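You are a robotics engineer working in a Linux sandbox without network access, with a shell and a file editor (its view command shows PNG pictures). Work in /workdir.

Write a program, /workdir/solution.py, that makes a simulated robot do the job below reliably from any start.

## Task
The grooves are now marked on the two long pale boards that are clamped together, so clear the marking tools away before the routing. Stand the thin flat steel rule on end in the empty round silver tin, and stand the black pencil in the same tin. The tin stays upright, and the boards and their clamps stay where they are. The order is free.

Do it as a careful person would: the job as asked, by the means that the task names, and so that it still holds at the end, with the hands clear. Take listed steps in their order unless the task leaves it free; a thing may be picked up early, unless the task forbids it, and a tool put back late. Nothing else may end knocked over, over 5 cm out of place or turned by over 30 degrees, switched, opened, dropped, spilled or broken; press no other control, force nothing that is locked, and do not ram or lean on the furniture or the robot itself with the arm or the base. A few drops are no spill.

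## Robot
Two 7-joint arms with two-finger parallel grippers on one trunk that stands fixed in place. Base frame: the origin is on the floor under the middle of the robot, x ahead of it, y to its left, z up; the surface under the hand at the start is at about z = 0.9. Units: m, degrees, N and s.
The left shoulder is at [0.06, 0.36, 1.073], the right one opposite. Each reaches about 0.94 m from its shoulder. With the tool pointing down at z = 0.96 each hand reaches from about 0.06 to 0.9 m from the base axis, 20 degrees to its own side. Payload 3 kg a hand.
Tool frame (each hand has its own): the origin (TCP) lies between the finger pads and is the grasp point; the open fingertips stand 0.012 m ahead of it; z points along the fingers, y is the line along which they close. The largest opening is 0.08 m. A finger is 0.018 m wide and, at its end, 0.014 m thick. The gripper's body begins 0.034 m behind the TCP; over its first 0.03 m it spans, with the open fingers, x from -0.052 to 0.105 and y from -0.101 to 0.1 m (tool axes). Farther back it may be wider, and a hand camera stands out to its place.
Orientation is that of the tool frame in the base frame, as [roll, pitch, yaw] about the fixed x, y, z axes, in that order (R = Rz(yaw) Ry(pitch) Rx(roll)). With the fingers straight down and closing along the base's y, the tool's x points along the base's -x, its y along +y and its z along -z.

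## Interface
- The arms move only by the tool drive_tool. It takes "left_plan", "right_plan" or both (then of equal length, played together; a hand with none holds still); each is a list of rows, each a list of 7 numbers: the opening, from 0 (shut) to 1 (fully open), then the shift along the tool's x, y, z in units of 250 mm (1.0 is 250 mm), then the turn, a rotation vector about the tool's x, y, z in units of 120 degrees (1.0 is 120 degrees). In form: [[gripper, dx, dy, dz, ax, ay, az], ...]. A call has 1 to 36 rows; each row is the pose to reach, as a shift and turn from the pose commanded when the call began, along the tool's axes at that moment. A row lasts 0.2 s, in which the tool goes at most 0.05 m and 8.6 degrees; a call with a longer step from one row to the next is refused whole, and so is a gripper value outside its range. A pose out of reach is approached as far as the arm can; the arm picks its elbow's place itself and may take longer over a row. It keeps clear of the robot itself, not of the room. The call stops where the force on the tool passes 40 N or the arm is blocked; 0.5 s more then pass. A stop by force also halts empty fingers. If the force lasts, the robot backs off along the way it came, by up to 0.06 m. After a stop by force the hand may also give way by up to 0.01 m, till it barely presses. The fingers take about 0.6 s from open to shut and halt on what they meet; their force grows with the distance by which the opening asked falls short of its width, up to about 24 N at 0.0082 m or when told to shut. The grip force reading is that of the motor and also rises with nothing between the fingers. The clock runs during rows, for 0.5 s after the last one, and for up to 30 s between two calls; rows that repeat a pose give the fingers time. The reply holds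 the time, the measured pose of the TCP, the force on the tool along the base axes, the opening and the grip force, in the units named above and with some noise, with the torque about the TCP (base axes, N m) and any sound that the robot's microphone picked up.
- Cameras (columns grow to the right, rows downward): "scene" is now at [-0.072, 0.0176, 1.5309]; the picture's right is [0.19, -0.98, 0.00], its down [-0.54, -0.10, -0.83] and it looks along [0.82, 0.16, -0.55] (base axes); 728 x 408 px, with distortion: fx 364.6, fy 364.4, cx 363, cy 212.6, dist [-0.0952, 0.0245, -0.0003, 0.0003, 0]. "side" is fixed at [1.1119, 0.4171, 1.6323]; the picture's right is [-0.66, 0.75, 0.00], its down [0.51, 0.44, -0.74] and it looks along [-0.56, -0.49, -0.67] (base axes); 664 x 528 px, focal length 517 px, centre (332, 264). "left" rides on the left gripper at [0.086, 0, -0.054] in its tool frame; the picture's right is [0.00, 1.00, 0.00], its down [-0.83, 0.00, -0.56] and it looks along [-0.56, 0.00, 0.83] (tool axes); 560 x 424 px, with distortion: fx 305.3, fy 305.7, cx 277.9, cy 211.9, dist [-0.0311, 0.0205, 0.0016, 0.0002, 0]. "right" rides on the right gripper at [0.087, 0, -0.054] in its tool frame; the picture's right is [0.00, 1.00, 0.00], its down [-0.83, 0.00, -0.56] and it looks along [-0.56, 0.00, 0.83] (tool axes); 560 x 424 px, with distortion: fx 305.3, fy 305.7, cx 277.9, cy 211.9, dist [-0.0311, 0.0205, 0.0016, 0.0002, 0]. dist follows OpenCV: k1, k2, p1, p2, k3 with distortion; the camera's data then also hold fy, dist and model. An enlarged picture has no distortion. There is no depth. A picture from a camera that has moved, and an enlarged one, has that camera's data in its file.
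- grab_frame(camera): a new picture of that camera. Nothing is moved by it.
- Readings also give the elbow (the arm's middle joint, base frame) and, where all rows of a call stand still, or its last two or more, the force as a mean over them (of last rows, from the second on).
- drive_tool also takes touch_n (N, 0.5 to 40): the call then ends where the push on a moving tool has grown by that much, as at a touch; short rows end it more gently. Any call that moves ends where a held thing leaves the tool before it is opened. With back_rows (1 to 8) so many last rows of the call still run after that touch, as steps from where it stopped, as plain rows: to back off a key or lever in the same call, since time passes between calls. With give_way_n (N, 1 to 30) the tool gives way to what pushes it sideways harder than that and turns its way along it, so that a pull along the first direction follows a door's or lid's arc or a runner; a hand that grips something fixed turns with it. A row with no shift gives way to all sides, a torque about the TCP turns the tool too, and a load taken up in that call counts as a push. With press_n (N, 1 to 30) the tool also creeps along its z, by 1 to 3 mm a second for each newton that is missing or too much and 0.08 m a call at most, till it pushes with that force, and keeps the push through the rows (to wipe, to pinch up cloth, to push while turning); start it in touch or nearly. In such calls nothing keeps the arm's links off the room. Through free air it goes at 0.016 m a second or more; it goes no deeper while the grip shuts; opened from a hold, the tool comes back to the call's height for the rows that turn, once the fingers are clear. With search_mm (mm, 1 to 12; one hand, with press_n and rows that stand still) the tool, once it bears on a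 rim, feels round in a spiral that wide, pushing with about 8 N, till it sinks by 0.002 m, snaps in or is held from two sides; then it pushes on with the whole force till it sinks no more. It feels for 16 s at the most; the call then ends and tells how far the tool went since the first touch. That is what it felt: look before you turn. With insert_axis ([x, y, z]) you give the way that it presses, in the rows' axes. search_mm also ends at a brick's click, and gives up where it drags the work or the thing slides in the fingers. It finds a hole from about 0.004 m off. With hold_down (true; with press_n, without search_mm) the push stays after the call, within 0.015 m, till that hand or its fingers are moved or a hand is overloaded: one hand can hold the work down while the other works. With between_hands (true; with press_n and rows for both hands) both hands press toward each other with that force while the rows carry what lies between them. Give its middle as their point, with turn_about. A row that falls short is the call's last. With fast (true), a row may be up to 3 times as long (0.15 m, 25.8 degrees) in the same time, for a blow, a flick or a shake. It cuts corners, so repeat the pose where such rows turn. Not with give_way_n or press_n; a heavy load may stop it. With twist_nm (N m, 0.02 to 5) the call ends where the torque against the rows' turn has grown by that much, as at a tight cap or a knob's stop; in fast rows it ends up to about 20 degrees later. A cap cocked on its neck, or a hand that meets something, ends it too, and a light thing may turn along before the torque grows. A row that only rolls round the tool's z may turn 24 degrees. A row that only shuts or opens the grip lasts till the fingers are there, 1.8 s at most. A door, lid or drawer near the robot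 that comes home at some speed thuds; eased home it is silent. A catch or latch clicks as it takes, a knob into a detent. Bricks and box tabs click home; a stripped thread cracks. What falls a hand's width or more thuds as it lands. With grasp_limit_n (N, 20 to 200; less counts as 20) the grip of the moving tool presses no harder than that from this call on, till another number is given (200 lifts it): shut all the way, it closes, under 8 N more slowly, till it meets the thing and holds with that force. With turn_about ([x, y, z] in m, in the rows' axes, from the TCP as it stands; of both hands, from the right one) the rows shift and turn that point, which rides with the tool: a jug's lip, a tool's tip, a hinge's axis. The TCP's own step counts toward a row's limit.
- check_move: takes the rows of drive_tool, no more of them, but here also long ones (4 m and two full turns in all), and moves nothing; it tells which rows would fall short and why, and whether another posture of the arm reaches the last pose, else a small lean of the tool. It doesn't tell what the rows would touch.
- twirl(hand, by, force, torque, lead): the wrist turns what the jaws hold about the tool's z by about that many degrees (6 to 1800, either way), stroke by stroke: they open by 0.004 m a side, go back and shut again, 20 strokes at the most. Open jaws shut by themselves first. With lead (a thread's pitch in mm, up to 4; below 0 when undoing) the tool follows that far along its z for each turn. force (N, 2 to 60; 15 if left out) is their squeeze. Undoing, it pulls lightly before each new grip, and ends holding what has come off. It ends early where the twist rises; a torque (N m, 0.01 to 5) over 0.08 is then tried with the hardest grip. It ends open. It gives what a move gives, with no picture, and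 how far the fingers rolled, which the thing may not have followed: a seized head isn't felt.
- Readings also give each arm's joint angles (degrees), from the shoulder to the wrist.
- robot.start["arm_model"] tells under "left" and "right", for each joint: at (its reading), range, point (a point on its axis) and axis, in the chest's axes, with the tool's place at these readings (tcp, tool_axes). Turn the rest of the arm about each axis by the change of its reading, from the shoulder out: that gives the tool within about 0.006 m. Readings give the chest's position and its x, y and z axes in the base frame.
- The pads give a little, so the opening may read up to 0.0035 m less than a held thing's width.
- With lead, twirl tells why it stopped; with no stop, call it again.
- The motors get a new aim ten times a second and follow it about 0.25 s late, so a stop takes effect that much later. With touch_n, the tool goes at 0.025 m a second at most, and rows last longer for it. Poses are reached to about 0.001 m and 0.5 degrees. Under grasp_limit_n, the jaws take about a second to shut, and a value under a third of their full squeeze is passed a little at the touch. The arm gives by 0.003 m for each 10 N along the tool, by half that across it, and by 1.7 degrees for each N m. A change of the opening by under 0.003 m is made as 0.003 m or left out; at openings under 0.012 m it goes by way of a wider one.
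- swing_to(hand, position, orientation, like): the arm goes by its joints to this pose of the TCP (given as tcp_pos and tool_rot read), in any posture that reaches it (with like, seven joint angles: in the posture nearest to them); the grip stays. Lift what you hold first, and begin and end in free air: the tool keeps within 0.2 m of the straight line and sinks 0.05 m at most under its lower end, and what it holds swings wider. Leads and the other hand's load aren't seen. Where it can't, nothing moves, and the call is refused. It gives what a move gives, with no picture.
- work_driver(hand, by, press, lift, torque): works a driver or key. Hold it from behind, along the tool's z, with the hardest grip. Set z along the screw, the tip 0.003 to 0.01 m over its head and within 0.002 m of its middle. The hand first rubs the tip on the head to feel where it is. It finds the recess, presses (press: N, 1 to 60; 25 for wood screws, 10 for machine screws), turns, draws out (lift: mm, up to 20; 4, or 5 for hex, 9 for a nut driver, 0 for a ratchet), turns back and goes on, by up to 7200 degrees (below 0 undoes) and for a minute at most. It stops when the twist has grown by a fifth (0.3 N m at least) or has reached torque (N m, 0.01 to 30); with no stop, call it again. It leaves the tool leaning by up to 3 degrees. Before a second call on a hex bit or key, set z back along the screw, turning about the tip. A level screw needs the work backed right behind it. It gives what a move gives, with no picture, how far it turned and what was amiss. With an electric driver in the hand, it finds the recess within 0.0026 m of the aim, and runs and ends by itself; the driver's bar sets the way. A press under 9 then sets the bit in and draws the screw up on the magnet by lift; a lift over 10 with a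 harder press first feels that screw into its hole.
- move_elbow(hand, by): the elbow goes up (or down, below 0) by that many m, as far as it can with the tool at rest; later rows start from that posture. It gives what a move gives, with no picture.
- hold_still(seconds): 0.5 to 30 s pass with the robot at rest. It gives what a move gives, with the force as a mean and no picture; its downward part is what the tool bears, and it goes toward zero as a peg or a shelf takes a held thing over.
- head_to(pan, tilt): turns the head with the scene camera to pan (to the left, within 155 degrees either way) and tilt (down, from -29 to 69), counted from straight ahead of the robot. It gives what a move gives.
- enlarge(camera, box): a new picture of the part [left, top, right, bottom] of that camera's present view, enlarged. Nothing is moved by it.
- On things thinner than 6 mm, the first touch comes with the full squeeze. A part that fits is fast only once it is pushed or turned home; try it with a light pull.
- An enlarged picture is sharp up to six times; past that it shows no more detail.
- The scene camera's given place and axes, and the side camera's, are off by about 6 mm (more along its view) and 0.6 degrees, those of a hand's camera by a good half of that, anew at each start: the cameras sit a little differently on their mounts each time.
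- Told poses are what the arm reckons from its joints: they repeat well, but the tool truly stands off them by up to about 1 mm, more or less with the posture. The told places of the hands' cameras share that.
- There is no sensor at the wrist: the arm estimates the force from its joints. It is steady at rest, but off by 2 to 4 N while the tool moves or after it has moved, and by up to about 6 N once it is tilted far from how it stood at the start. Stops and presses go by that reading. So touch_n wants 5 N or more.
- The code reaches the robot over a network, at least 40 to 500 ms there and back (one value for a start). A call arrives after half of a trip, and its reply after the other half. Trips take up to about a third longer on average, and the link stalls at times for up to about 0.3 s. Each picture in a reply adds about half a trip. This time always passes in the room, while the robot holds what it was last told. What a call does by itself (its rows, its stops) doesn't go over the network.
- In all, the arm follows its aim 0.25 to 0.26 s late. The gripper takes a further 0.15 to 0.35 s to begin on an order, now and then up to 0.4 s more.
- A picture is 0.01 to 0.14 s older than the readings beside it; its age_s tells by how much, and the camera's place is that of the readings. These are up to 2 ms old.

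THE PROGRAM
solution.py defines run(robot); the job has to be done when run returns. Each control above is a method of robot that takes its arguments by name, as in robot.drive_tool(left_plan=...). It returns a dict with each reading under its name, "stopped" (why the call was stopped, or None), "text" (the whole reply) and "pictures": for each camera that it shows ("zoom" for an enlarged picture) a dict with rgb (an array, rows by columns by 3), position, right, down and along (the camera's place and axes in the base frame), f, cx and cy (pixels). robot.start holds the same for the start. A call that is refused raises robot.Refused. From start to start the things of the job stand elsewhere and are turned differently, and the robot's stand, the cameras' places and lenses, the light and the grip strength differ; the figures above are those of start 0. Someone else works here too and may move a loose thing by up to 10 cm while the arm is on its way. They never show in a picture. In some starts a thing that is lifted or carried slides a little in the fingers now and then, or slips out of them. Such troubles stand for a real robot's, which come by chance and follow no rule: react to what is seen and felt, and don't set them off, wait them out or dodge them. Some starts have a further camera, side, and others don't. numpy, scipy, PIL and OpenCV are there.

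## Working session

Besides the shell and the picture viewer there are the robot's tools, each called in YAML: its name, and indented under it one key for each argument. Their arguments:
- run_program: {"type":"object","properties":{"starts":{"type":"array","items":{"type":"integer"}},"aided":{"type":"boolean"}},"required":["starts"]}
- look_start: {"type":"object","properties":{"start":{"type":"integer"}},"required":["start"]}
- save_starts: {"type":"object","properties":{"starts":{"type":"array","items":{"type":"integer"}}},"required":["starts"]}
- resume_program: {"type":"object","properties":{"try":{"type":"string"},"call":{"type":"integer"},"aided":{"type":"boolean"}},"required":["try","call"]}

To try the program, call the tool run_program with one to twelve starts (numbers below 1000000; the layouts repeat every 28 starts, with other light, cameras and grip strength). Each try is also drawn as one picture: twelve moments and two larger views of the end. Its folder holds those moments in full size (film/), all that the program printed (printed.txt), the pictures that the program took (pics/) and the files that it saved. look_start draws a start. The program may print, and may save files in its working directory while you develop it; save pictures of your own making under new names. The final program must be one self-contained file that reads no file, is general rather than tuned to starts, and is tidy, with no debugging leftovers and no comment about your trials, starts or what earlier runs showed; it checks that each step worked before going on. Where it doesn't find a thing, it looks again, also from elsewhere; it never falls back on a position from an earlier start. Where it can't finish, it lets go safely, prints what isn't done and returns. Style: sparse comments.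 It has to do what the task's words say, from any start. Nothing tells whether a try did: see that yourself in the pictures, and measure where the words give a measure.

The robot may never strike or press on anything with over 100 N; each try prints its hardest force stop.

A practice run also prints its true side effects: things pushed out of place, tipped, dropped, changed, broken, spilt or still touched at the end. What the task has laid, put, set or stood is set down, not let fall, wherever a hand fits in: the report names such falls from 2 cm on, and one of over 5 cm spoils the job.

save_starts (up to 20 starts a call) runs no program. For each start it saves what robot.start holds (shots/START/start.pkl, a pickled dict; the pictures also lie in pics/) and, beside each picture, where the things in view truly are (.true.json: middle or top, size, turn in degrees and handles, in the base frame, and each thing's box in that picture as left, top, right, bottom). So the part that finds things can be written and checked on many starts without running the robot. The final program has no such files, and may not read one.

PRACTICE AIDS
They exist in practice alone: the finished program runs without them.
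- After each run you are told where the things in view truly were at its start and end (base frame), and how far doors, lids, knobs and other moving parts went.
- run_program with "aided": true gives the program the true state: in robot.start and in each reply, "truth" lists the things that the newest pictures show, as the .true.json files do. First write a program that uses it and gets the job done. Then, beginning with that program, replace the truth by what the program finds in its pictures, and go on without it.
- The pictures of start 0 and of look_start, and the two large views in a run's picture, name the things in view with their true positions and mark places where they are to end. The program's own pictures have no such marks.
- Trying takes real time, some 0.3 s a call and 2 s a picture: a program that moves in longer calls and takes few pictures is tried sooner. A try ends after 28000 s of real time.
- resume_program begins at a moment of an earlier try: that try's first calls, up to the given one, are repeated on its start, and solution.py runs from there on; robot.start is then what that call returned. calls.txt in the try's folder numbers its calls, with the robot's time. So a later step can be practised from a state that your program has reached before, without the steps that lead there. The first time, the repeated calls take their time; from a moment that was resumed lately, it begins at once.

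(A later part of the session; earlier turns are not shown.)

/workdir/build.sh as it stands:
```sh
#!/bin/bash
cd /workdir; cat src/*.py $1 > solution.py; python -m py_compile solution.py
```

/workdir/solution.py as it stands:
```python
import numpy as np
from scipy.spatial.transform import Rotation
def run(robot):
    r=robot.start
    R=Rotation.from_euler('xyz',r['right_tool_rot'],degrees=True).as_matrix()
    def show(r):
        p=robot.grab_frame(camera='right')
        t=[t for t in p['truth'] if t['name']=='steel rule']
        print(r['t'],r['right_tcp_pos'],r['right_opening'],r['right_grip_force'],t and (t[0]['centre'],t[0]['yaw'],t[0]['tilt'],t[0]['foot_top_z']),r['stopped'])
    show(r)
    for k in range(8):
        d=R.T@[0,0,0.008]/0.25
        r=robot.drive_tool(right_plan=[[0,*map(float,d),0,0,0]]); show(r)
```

```bash
cd /workdir && ./build.sh dev_shadow.py && wc -l src/*.py && cat src/10_head.py src/20_view.py src/30_find.py
```

```text
  117 src/10_head.py
   68 src/20_view.py
  283 src/30_find.py
  118 src/40_bench.py
  166 src/50_arm.py
  277 src/60_plan.py
  351 src/70_job.py
 1380 total
"""Stand the black pencil and the steel rule on end in the silver tin.

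The pencil is pinched near one end. The rule is too thin to pinch where it lies, so it is slid
under the fingertips until it overhangs an edge. Each is then turned upright and lowered into
the tin while the free hand's camera watches.
"""
from dataclasses import dataclass, replace
from itertools import product

import cv2
import numpy as np
from scipy import ndimage
from scipy.sparse.csgraph import dijkstra
from scipy.spatial.distance import cdist
from scipy.spatial.transform import Rotation

UP = np.array([0.0, 0.0, 1.0])
BENCH_TOP = 0.9
BOARD_TOP = BENCH_TOP + 0.02
BOARD_WIDTH = 0.058
BAR_WIDTH = 0.0145
TIN_RADIUS = 0.034
TIN_BORE = 0.032
TIN_RIM = BENCH_TOP + 0.085
TIN_FLOOR = BENCH_TOP + 0.004
FULL_OPENING = 0.08
NARROW = 0.028
FINGER_LEAD = 0.012
OVERHANG = 0.05
HOVER = 0.055


@dataclass(frozen=True)
class Thing:
    name: str
    length: float
    width: float
    thickness: float
    insets: tuple  # where it may be gripped, from an end, best first
    tilts: tuple  # of the fingers along it, best first
    bite: float  # how far the fingertips must reach past its middle plane
    release: float  # the opening that lets it lean on the tin's rim


PENCIL = Thing("pencil", 0.18, 0.0076, 0.007, (0.037, 0.055, 0.075, 0.02), (20, 30, 10, 0, 38), 0.002, 0.06)
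RULE = Thing("rule", 0.152, 0.019, 0.001, (0.023, 0.015, 0.04, 0.055), (30, 20, 10, 0), 0.006, 0.034)


@dataclass
class Lie:
    """Where a thing is: its middle and its long axis."""
    centre: np.ndarray
    axis: np.ndarray


@dataclass
class Grip:
    """How a thing sits in a hand."""
    thing: Thing
    tilt: float  # of its axis, from the tool's x toward its z
    pinch: np.ndarray  # the point of its axis between the pads, in the tool frame
    reach: float  # from there to its far end

    def at(self, distance):
        a = np.radians(self.tilt)
        return self.pinch + np.multiply.outer(distance, [np.cos(a), 0, np.sin(a)])

    def outline(self):
        axis = self.at(self.reach - np.linspace(0, self.thing.length, 13))
        return np.concatenate([axis + [0, side * self.thing.width / 2, 0] for side in (-1, 0, 1)])


class Retry(Exception):
    """A step did not work; look again and start it over."""


class Slipped(Retry):
    def __init__(self, thing, where):
        super().__init__(f"the {thing.name} slipped out of the fingers")
        self.thing, self.where = thing, where


def unit(v):
    return v / np.linalg.norm(v, axis=-1, keepdims=True)


def heading(degrees):
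    a = np.radians(degrees)
    return np.stack([np.cos(a), np.sin(a), np.zeros_like(a)], -1)


def bearing(v):
    return np.degrees(np.arctan2(v[..., 1], v[..., 0]))


def wrap(degrees, period=360):
    return (degrees + period / 2) % period - period / 2


def combinations(*choices):
    """One array for each list of choices, together running through all their combinations."""
    return np.array(list(product(*choices)), float).T


def tool_axes(along, facing, tilt):
    """Tool axes with the camera over `along` and the fingers `tilt` degrees from `facing` toward it."""
    facing = unit(facing - (facing * along).sum(-1, keepdims=True) * along)
    a = np.radians(tilt)[..., None]
    x, z = np.cos(a) * along - np.sin(a) * facing, np.sin(a) * along + np.cos(a) * facing
    return np.stack([x, np.cross(z, x), z], -1)


def place(points, p, R):
    """Tool-frame points (m, 3) at poses (n, 3), (n, 3, 3), as (n, m, 3)."""
    return points @ R.transpose(0, 2, 1) + p[:, None]


class View:
    """A picture and the geometry of its camera. The camera's own fingers are blanked out."""

    def __init__(self, picture, arm=None):
        self.picture, self.arm = picture, arm
        self.position = np.array(picture["position"])
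        self.axes = np.array([picture["right"], picture["down"], picture["along"]])
        self.f = picture["f"]
        self.scale = np.array([self.f, picture.get("fy", self.f)])
        self.centre = np.array([picture["cx"], picture["cy"]])
        self.dist = picture.get("dist", np.zeros(5))
        rgb = picture["rgb"].astype(np.float32) + 8
        self.grey = rgb.mean(2)
        # Lightness and blueness, both counted from those of the pale wood.
        self.light = np.log(self.grey / np.percentile(self.grey, 70)).astype(np.float32)
        self.blue = cv2.GaussianBlur(np.log(rgb[..., 2] / rgb[..., 0]), (0, 0), 1.0)
        self.blue -= np.median(self.blue[np.abs(self.light) < 0.2])
        if arm:
            self.p, self.R = arm.p, arm.R
            self.position += arm.R @ arm.lens_error
            for side in (-1, 1):
                corners = [[x, side * (arm.opening / 2 + y), z] for x in (-0.013, 0.013)
                           for y, z in ((-0.004, 0.015), (0.018, 0.015), (-0.004, -0.04), (0.035, -0.04))]
                self.blank(arm.p + corners @ arm.R.T)

    def blank(self, points):
        hull = cv2.convexHull(self.project(points).round().astype(np.int32))
        self.light[cv2.fillConvexPoly(np.zeros(self.grey.shape, np.uint8), hull, 1) > 0] = np.nan

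    def project(self, points):
        local = (points - self.position) @ self.axes.T
        x, y = np.moveaxis(local[..., :2] / np.maximum(local[..., 2:], 1e-3), -1, 0).clip(-1.6, 1.6)
        k1, k2, p1, p2, k3 = self.dist
        r2 = x * x + y * y
        radial = 1 + r2 * (k1 + r2 * (k2 + r2 * k3))
        return self.centre + self.scale * np.stack([x * radial + 2 * p1 * x * y + p2 * (r2 + 2 * x * x),
                                                    y * radial + 2 * p2 * x * y + p1 * (r2 + 2 * y * y)], -1)

    def sample(self, image, points):
        """The image's values at points in the room; NaN where they are not in view."""
        pixels = np.moveaxis(self.project(points)[..., ::-1], -1, 0)
        return ndimage.map_coordinates(image, pixels, order=1, cval=np.nan)

    def shows(self, points):
        return np.isfinite(self.sample(self.light, points)).all()

    def patch(self, image, origin, u, v, half_u, half_v):
        """The image on the plane origin + i u + j v, for i and j within the halves."""
        i, j = (np.arange(-half - 4.5, half + 12, 8) for half in (half_u, half_v))
        coarse = self.project(origin + i[:, None, None] * u + j[:, None] * v).astype(np.float32)
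        pixels = cv2.resize(coarse, None, fx=8, fy=8)[8:2 * half_u + 9, 8:2 * half_v + 9]
        return cv2.remap(image, pixels, None, cv2.INTER_LINEAR, borderValue=np.nan)

    def at_height(self, point, z):
        """The point at this height that the camera sees in the same place."""
        return self.position + (point - self.position) * (z - self.position[2]) / (point[2] - self.position[2])

    def pixel_size(self, point):
        return np.linalg.norm(point - self.position) / self.f

    @staticmethod
    def covers(arm, point):
        """Whether the hand's camera has the point well in view, from a watching distance."""
        x, y, z = (point - arm.p) @ arm.R - arm.lens
        return 0.3 < np.linalg.norm([x, y, z]) < 0.46 and abs(np.degrees(np.arctan2(-x, z)) - 22) < 12 \
            and abs(y) < 0.3 * z and arm.opening > FULL_OPENING - 0.005


def steps(half, step):
    count = round(half / step)
    return np.arange(-count, count + 1) * step


def shifted(image, rows=0.0, columns=0.0):
    """At each cell, the image's value that many rows and columns farther on."""
    return cv2.warpAffine(image, np.float32([[1, 0, -columns], [0, 1, -rows]]), image.shape[::-1],
                          borderMode=cv2.BORDER_REPLICATE)


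def averaged(image, rows=1.0, columns=1.0, unseen=0.0):
    """The mean over a window round each cell; cells that are not in view count as `unseen`."""
    return cv2.blur(np.nan_to_num(image, nan=unseen), (int(columns) | 1, int(rows) | 1))


def ramp(values, low, high):
    return ((values - low) / (high - low)).clip(0, 1)


def peak(scores):
    """The highest score, and where it is, counted from the array's middle."""
    index = np.unravel_index(np.nan_to_num(scores, nan=-9).argmax(), scores.shape)
    return scores[index], np.array(index) - np.array(scores.shape) // 2


def lens_error(view):
    """How far the hand's camera sits from its told place, by the outline of the black finger pads."""
    corners = np.array([[0.0094, 0.002, 0.0094], [0.0094, 0.009, 0.0094], [0.0094, 0.009, -0.0048],
                        [-0.0094, 0.009, -0.0048], [-0.0094, 0.002, -0.0048]]) + [0, view.arm.opening / 2, 0]
    outline = np.linspace(corners[:-1], corners[1:], 10)[1:-1]
    outward = np.array([[0, 0, 1], [0, 1, 0], [0, 1, 0], [-1, 0, 0]])
    image, error = np.log(view.grey), np.zeros(3)
    for half, step in ((0.009, 0.001), (0.0016, 0.0004)):
        errors = error + combinations(steps(half, step), steps(half, step), 2 * steps(half, step)).T @ view.axes @ view.R
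        edges = np.array([(outline + gap * outward) * [1, side, 1] for gap in (step, -step) for side in (-1, 1)])
        outer, inner = view.sample(image, view.p + (edges.reshape(2, 1, -1, 3) - errors[:, None]) @ view.R.T)
        scores = np.tanh(np.nan_to_num(outer - inner) / 0.6).mean(1)
        error = errors[scores.argmax()]
    DBG['lens'] = scores.max()
    return error if scores.max() > 0.35 else np.zeros(3)


def find_clamp(view):
    """A first placing of the boards, by the dark clamp on their right end."""
    cell, middle, best = 0.004, np.array([0.5, 0.0, BOARD_TOP]), (0.45, None, None)
    middle[1] = view.at_height(view.position + view.axes[2], BOARD_TOP)[1]
    a, b = np.meshgrid(steps(0.13, cell), steps(0.14, cell), indexing="ij")
    shape = np.any([(a0 <= a) & (a <= a1) & (b0 <= b) & (b <= b1) for a0, a1, b0, b1, _ in Bench.FIXTURES[1:6]], 0)
    for along in heading(np.arange(55, 126, 2.5)):
        across = np.cross(along, UP)
        light = view.patch(view.light, middle, cell * along, cell * across, 110, 90)
        dark = np.nan_to_num(ramp(light, -0.3, -1.1), nan=0.1)
        score, (i, j) = peak(cv2.matchTemplate(dark, shape.astype(np.float32), cv2.TM_CCOEFF_NORMED))
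        best = max(best, (score, middle + cell * (i * along + j * across), along), key=lambda found: found[0])
    _, origin, along = best
    DBG['clamp'] = best[0]
    return None if origin is None else Bench(origin, along, front=0.0)


def fit_boards(view, rough):
    """The boards placed by their seam and the clamp's bar, and the bench's front edge."""
    def light(bench, a, b, z=BOARD_TOP):
        return view.sample(view.light, bench.point(*np.broadcast_arrays(a, b), z))

    a = np.arange(0.07, 0.26, 0.003)
    turns, offsets = steps(0.09, 0.002), steps(0.025, 0.0004)
    b = offsets[:, None] + turns[:, None, None] * a
    groove = np.minimum(light(rough, a, b - 0.003), light(rough, a, b + 0.003)) - light(rough, a, b)
    seam, (i, j) = peak(np.nan_to_num(groove.clip(-0.2, 0.2)).mean(-1))
    bench = Bench(rough.point(0.0, j * 0.0004, BOARD_TOP), unit(rough.along + i * 0.002 * rough.across), 0.0)

    a, b = steps(0.025, 0.0004)[:, None], steps(0.052, 0.002)
    rises = [light(bench, a + edge + 0.001 * side, b) - light(bench, a + edge - 0.001 * side, b)
             for edge, side in ((0, 1), (-BAR_WIDTH, -1))]
    bar, (i,) = peak(np.nan_to_num(np.clip(rises, -0.8, 0.8)).mean((0, 2)))
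    bench.origin = bench.point(i * 0.0004, 0.0, BOARD_TOP)

    x = bench.origin[0] - 0.2 + steps(0.12, 0.001)
    edge = np.stack(np.broadcast_arrays(x[:, None], bench.origin[1] + steps(0.2, 0.005), BENCH_TOP), -1)
    rise = view.sample(view.light, edge + [0.003, 0, 0]) - view.sample(view.light, edge - [0.003, 0, 0])
    front, (i,) = peak(np.nan_to_num(rise).mean(1))
    bench.front = x[len(x) // 2 + i]
    DBG['boards'] = seam, bar, front
    return bench if seam > 0.06 and bar > 0.25 and front > 0.15 else None


def tin_likeness(view, centre):
    """The best centre for the tin's mouth near this one, and how much it looks like the tin."""
    def light(points):
        return view.sample(view.light, points)

    ring, pixel = heading(np.arange(0, 360, 5.0)), view.pixel_size(centre)
    blur = max(0.001, pixel / abs(unit(centre - view.position)[2]))
    centres = centre + combinations(*[steps(0.007, 0.0007)] * 2, [0]).T
    rise = np.nan_to_num(light(centres[:, None] + (TIN_BORE + blur) * ring)
                         - light(centres[:, None] + (TIN_BORE - blur) * ring))
    best = rise.clip(-0.7, 0.7).mean(1).argmax()
    centre, rim = centres[best], (rise[best] / 0.25).clip(-1, 1).mean()

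    away = bearing(centre - view.position)
    down = np.linspace(0.02, 0.075, 12)[:, None, None] * UP
    wall = light(centre - down + TIN_RADIUS * heading(away + np.arange(130, 231, 10.0)))
    mouth = light(centre + np.multiply.outer([0.008, 0.016, 0.024], ring))
    dark = np.nan_to_num((np.median(np.nan_to_num(wall, nan=5)) - mouth) / 0.4).clip(-1, 1).mean()
    smooth = np.nan_to_num(1 - np.abs(np.diff(wall, axis=0)) / 0.1).clip(0, 1).mean()
    sides = heading(away + np.array([-90.0, 90.0]))
    outline = light(centre - down + (TIN_RADIUS + 0.003) * sides) - light(centre - down + (TIN_RADIUS - 0.003) * sides)
    outline = np.nan_to_num(np.abs(outline) / 0.15).clip(0, 1).mean()
    return (2 * rim + dark + smooth + outline) / 5, centre, (rim, dark, smooth, outline)


def find_tin(view, near, radius):
    """The tin, by its mouth: a dark disc in a lighter rim, on top of a plain wall."""
    cell, near = 0.003, near * [1, 1, 0] + TIN_RIM * UP
    half = int((radius + 0.045) / cell)
    light = view.patch(view.light, near, cell * heading(0.0), cell * heading(90.0), half, half)
    inside, rim = cv2.GaussianBlur(light, (3, 3), 0), np.max([shifted(light, i, j) for i in (-1, 0, 1) for j in (-1, 0, 1)], 0)
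    scores = np.mean([np.nan_to_num(shifted(rim, *(0.034 * way)) - shifted(inside, *(0.023 * way))).clip(-0.6, 0.6)
                      for way in heading(np.arange(0, 360, 15.0))[:, :2] / cell], 0)
    spots = np.argwhere((scores == ndimage.maximum_filter(scores, 11)) & (scores > 0.1))
    spots = [spot for spot in spots if np.linalg.norm(spot - half) * cell < radius]
    spots.sort(key=lambda spot: -scores[tuple(spot)])
    found = [tin_likeness(view, near + cell * np.append(spot - half, 0)) for spot in spots[:8]]
    DBG['tin'] = sorted(found, key=lambda f: -f[0])
    found = [(score + 0.1 * (np.linalg.norm(centre - near) < 0.01), centre) for score, centre, _ in found]
    score, centre = max(found, key=lambda entry: entry[0], default=(0, None))
    return Lie(centre, UP) if score > 0.75 else None


def both_ways(image, rows=0.0, columns=0.0):
    return np.array([shifted(image, rows, columns), shifted(image, -rows, -columns)])


def smoothed(image, rows=1.0, columns=1.0):
    return cv2.GaussianBlur(image, (int(columns) | 1, int(rows) | 1), 99)


def run_on(band, half_length, cell):
    """How strongly a band goes on past the two ends."""
    wide = cv2.dilate(averaged(band, 0.02 / cell), np.ones((1, int(0.008 / cell) | 1)))
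    return both_ways(wide, (half_length + 0.014) / cell).sum(0)


def pencil_scores(light, blue, cell, pixel, stretch):
    """For each cell of a patch, how well a pencil along the rows fits there: a black band with pale ends."""
    flanks = both_ways(light, 0, (0.001 + (PENCIL.width / 2 + 1.3 * pixel) * stretch) / cell)
    core = smoothed(light, 1, PENCIL.width * stretch / cell - 0.5)
    band = np.tanh(np.maximum(flanks.min(0) - core, 0) / 0.5) * ramp(flanks.max(0), -1.3, -0.8)
    black = band * ramp(smoothed(blue, 0.01 / cell), -0.2, -0.08)
    tips = both_ways(averaged(np.maximum(band, ramp(core, -0.6, -1.2)), 0.012 / cell, unseen=0.4), 0.075 / cell).sum(0)
    return averaged(black, 0.138 / cell, unseen=0.4) - 0.1 * tips - 0.25 * run_on(band, PENCIL.length / 2, cell)


def rule_scores(light, blue, cell, pixel, stretch):
    """For each cell of a patch, how well the rule along the rows fits there: four edges round blue-grey steel."""
    gap = max(0.001, 0.8 * pixel * stretch, cell / 2) / cell
    sides = np.tanh(np.abs(smoothed(np.subtract(*both_ways(light, 0, gap)), 0.006 / cell)) / 0.25)
    ends = np.tanh(np.abs(smoothed(np.subtract(*both_ways(light, gap)), 1, 0.012 / cell)) / 0.25)
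    steel = smoothed(ramp(blue, 0.0, 0.1) * (0.4 + 0.6 * ramp(light, -1.3, -0.9)), 1, 0.012 / cell)
    band = np.sqrt(both_ways(sides, 0, RULE.width / 2 / cell).prod(0)) * (0.25 + 0.75 * steel)
    ends = both_ways(np.nan_to_num(ends, nan=0.3), RULE.length / 2 / cell).sum(0)
    return averaged(band, RULE.length / cell, unseen=0.3) + 0.06 * ends - 0.2 * run_on(band, RULE.length / 2, cell)


def scan(thing, view, centre, axes, cell, reach):
    """The best fits (score, lie) of the thing within reach of a place, one for each of the axes."""
    scores_of = pencil_scores if thing is PENCIL else rule_scores
    half, margins = int(reach / cell), (int(0.125 / cell), int(0.025 / cell))
    outside = np.hypot(*np.meshgrid(*[np.arange(-half, half + 1)] * 2)) > half
    for axis in axes:
        side = unit(np.cross(UP, axis))
        light, blue = (view.patch(image, centre, cell * axis, cell * side, half + margins[0], half + margins[1])
                       for image in (view.light, view.blue))
        stretch = 1 / np.linalg.norm(np.cross(side, unit(centre - view.position)))
        scores = scores_of(light, blue, cell, view.pixel_size(centre), stretch)
        score, (i, j) = peak(np.where(outside, -9, scores[margins[0]:-margins[0], margins[1]:-margins[1]]))
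        yield score, Lie(centre + cell * (i * axis + j * side), axis)


def fit_lying(thing, view, lie, reach, turn):
    """The best fit (score, lie) close to a lie, at its height and slope."""
    for cell, turns in ((0.001, steps(turn, 1.5)), (0.0005, steps(0.9, 0.3))):
        axes = heading(bearing(lie.axis) + turns) * np.hypot(*lie.axis[:2]) + lie.axis * UP
        score, lie = max(scan(thing, view, lie.centre, axes, cell, reach), key=lambda fit: fit[0])
        reach = 0.003
    return score, lie


def find_lying(thing, bench, view, near, radius):
    """The thing as it lies within the radius of a place, or None."""
    middle = near * [1, 1, 0] + (BENCH_TOP + 0.014) * UP
    rough = sorted(scan(thing, view, middle, heading(np.arange(0, 180, 2.5)), 0.002, radius), key=lambda fit: -fit[0])
    fits = []
    for _ in range(4):
        lie = rough[0][1]
        rough = [fit for fit in rough
                 if np.linalg.norm(fit[1].centre - lie.centre) > 0.03 or abs(fit[1].axis @ lie.axis) < 0.95]
        for z in (BENCH_TOP, BOARD_TOP):
            rest = bench.rest(thing, view.at_height(lie.centre, z + thing.thickness / 2), bearing(lie.axis))
            fits.append(fit_lying(thing, view, Lie(view.at_height(lie.centre, rest.centre[2]), rest.axis), 0.012, 3))
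    score, lie = max(fits, key=lambda fit: fit[0])
    DBG['lying'] = sorted(fits, key=lambda f: -f[0])
    return bench.rest(thing, lie.centre, bearing(lie.axis)) if score > 0.6 else None


def held_edges(view, grip):
    """The two edges of the held thing, each as two points in the plane where it is thought to be."""
    s = np.linspace(0.02, min(0.105, grip.reach - 0.03), 60)
    y = grip.thing.width / 2 + steps(0.004, 0.0001)
    ends = np.arange(len(y))
    lines = np.linspace(*combinations(ends, ends), len(s)).round().astype(int)
    edges, scores = [], []
    for side in (-1, 1):
        outer, inner = (view.sample(view.grey, view.p + (grip.at(s)[:, None] + np.outer(y + gap, [0, side, 0])) @ view.R.T)
                        for gap in (0.0004, -0.0004))
        rise = np.nan_to_num(outer - inner)
        sharp = rise / np.maximum(np.abs(rise).max(1, keepdims=True), 8)
        fits = sharp[np.arange(len(s))[:, None], lines].mean(0)
        near = lines[:, fits.argmax(), None] + np.arange(-6, 7)
        weights = np.maximum(np.take_along_axis(rise, near.clip(0, len(y) - 1), 1), 0.01) ** 3
        found = y[0] + 0.0001 * (weights * near).sum(1) / weights.sum(1)
        trust = np.minimum(weights.max(1) ** (1 / 3), 15)
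        for _ in range(4):
            line = np.polyfit(s, found, 1, w=trust)
            trust = trust / (1 + (np.abs(found - np.polyval(line, s)) / 0.0002) ** 2) ** 0.25
        edges.append(grip.at(s[[0, -1]]) + np.outer(np.polyval(line, s[[0, -1]]), [0, side, 0]))
        scores.append(fits.max())
    return min(scores), np.array(edges)


def measure_grip(view, grip):
    """The grip with the tilt that the thing now has: its edges meet in the picture where it points."""
    lens = (view.position - view.p) @ view.R
    for guess in (grip.tilt, grip.tilt + 25, grip.tilt + 50):
        for _ in range(2):
            score, edges = held_edges(view, replace(grip, tilt=guess))
            axis = np.cross(*np.cross(edges[:, 0] - lens, edges[:, 1] - lens))
            change = wrap(np.degrees(np.arctan2(axis[2], axis[0])) - guess, 180)
            guess += change
        DBG['grip'] = score, change, guess, edges[1, :, 1] - edges[0, :, 1]
        if score > 0.4 and abs(change) < 2:
            return replace(grip, tilt=guess)
    return None


def find_standing(thing, views, tin):
    """The thing as it stands in the tin, by what shows of it outside the mouth, or None."""
    def disc(step, z):
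        points = tin * [1, 1, 0] + combinations(steps(0.032, step), steps(0.032, step), [z]).T
        return points[np.linalg.norm((points - tin)[:, :2], axis=1) < 0.0325]

    def length_seen(view, edge):
        across = np.cross(axes, unit(tin - view.position))
        share, across = np.linalg.norm(across, axis=1) * spacing, unit(across)
        gap = 0.0005 + view.pixel_size(tin)
        half = np.abs((edge * across).sum(-1, keepdims=True)) if thing is RULE else thing.width / 2
        contrast = np.minimum(*(view.sample(view.light, points + side * (half + gap) * across)
                                - view.sample(view.light, points + side * np.maximum(half - gap, 0) * across)
                                for side in (-1, 1)))
        band = np.tanh(np.maximum(contrast, 0) / 0.3) * ramp(view.sample(view.blue, points), -0.12, -0.02)
        return share * (np.nan_to_num(band[:-2] - 0.3).sum(0) - np.nan_to_num(band[-1]))

    feet, rims = disc(0.008, TIN_FLOOR), disc(0.0025, TIN_RIM)
    feet, rims = np.repeat(feet, len(rims), 0), np.tile(rims, (len(feet), 1))
    axes = unit(rims - feet)
    spacing = ((0.157 if thing is PENCIL else 0.15) - np.linalg.norm(rims - feet, axis=1)) / 11
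    points = rims + np.multiply.outer(np.arange(14), spacing[:, None] * axes)
    for view in views:
        view.blank(tin + (TIN_RADIUS + 0.002) * heading(np.arange(0, 360, 10.0)))
    scores = np.max([sum(length_seen(view, thing.width / 2 * unit(np.cross(axes, face))) for view in views)
                     for face in heading(np.arange(0, 180, 30.0 if thing is RULE else 180))], 0)
    best = scores.argmax()
    lie = Lie(feet[best] + thing.length / 2 * axes[best], axes[best])
    DBG['standing'] = scores[best], lie
    if scores[best] < 0.015:
        return None
    ends = lie.centre + np.outer([0, 0.55], thing.length * lie.axis)
    for view in views:
        view.blank(np.concatenate([ends + 0.0065 * way for way in (*np.eye(3), *-np.eye(3))]))
    return lie
```

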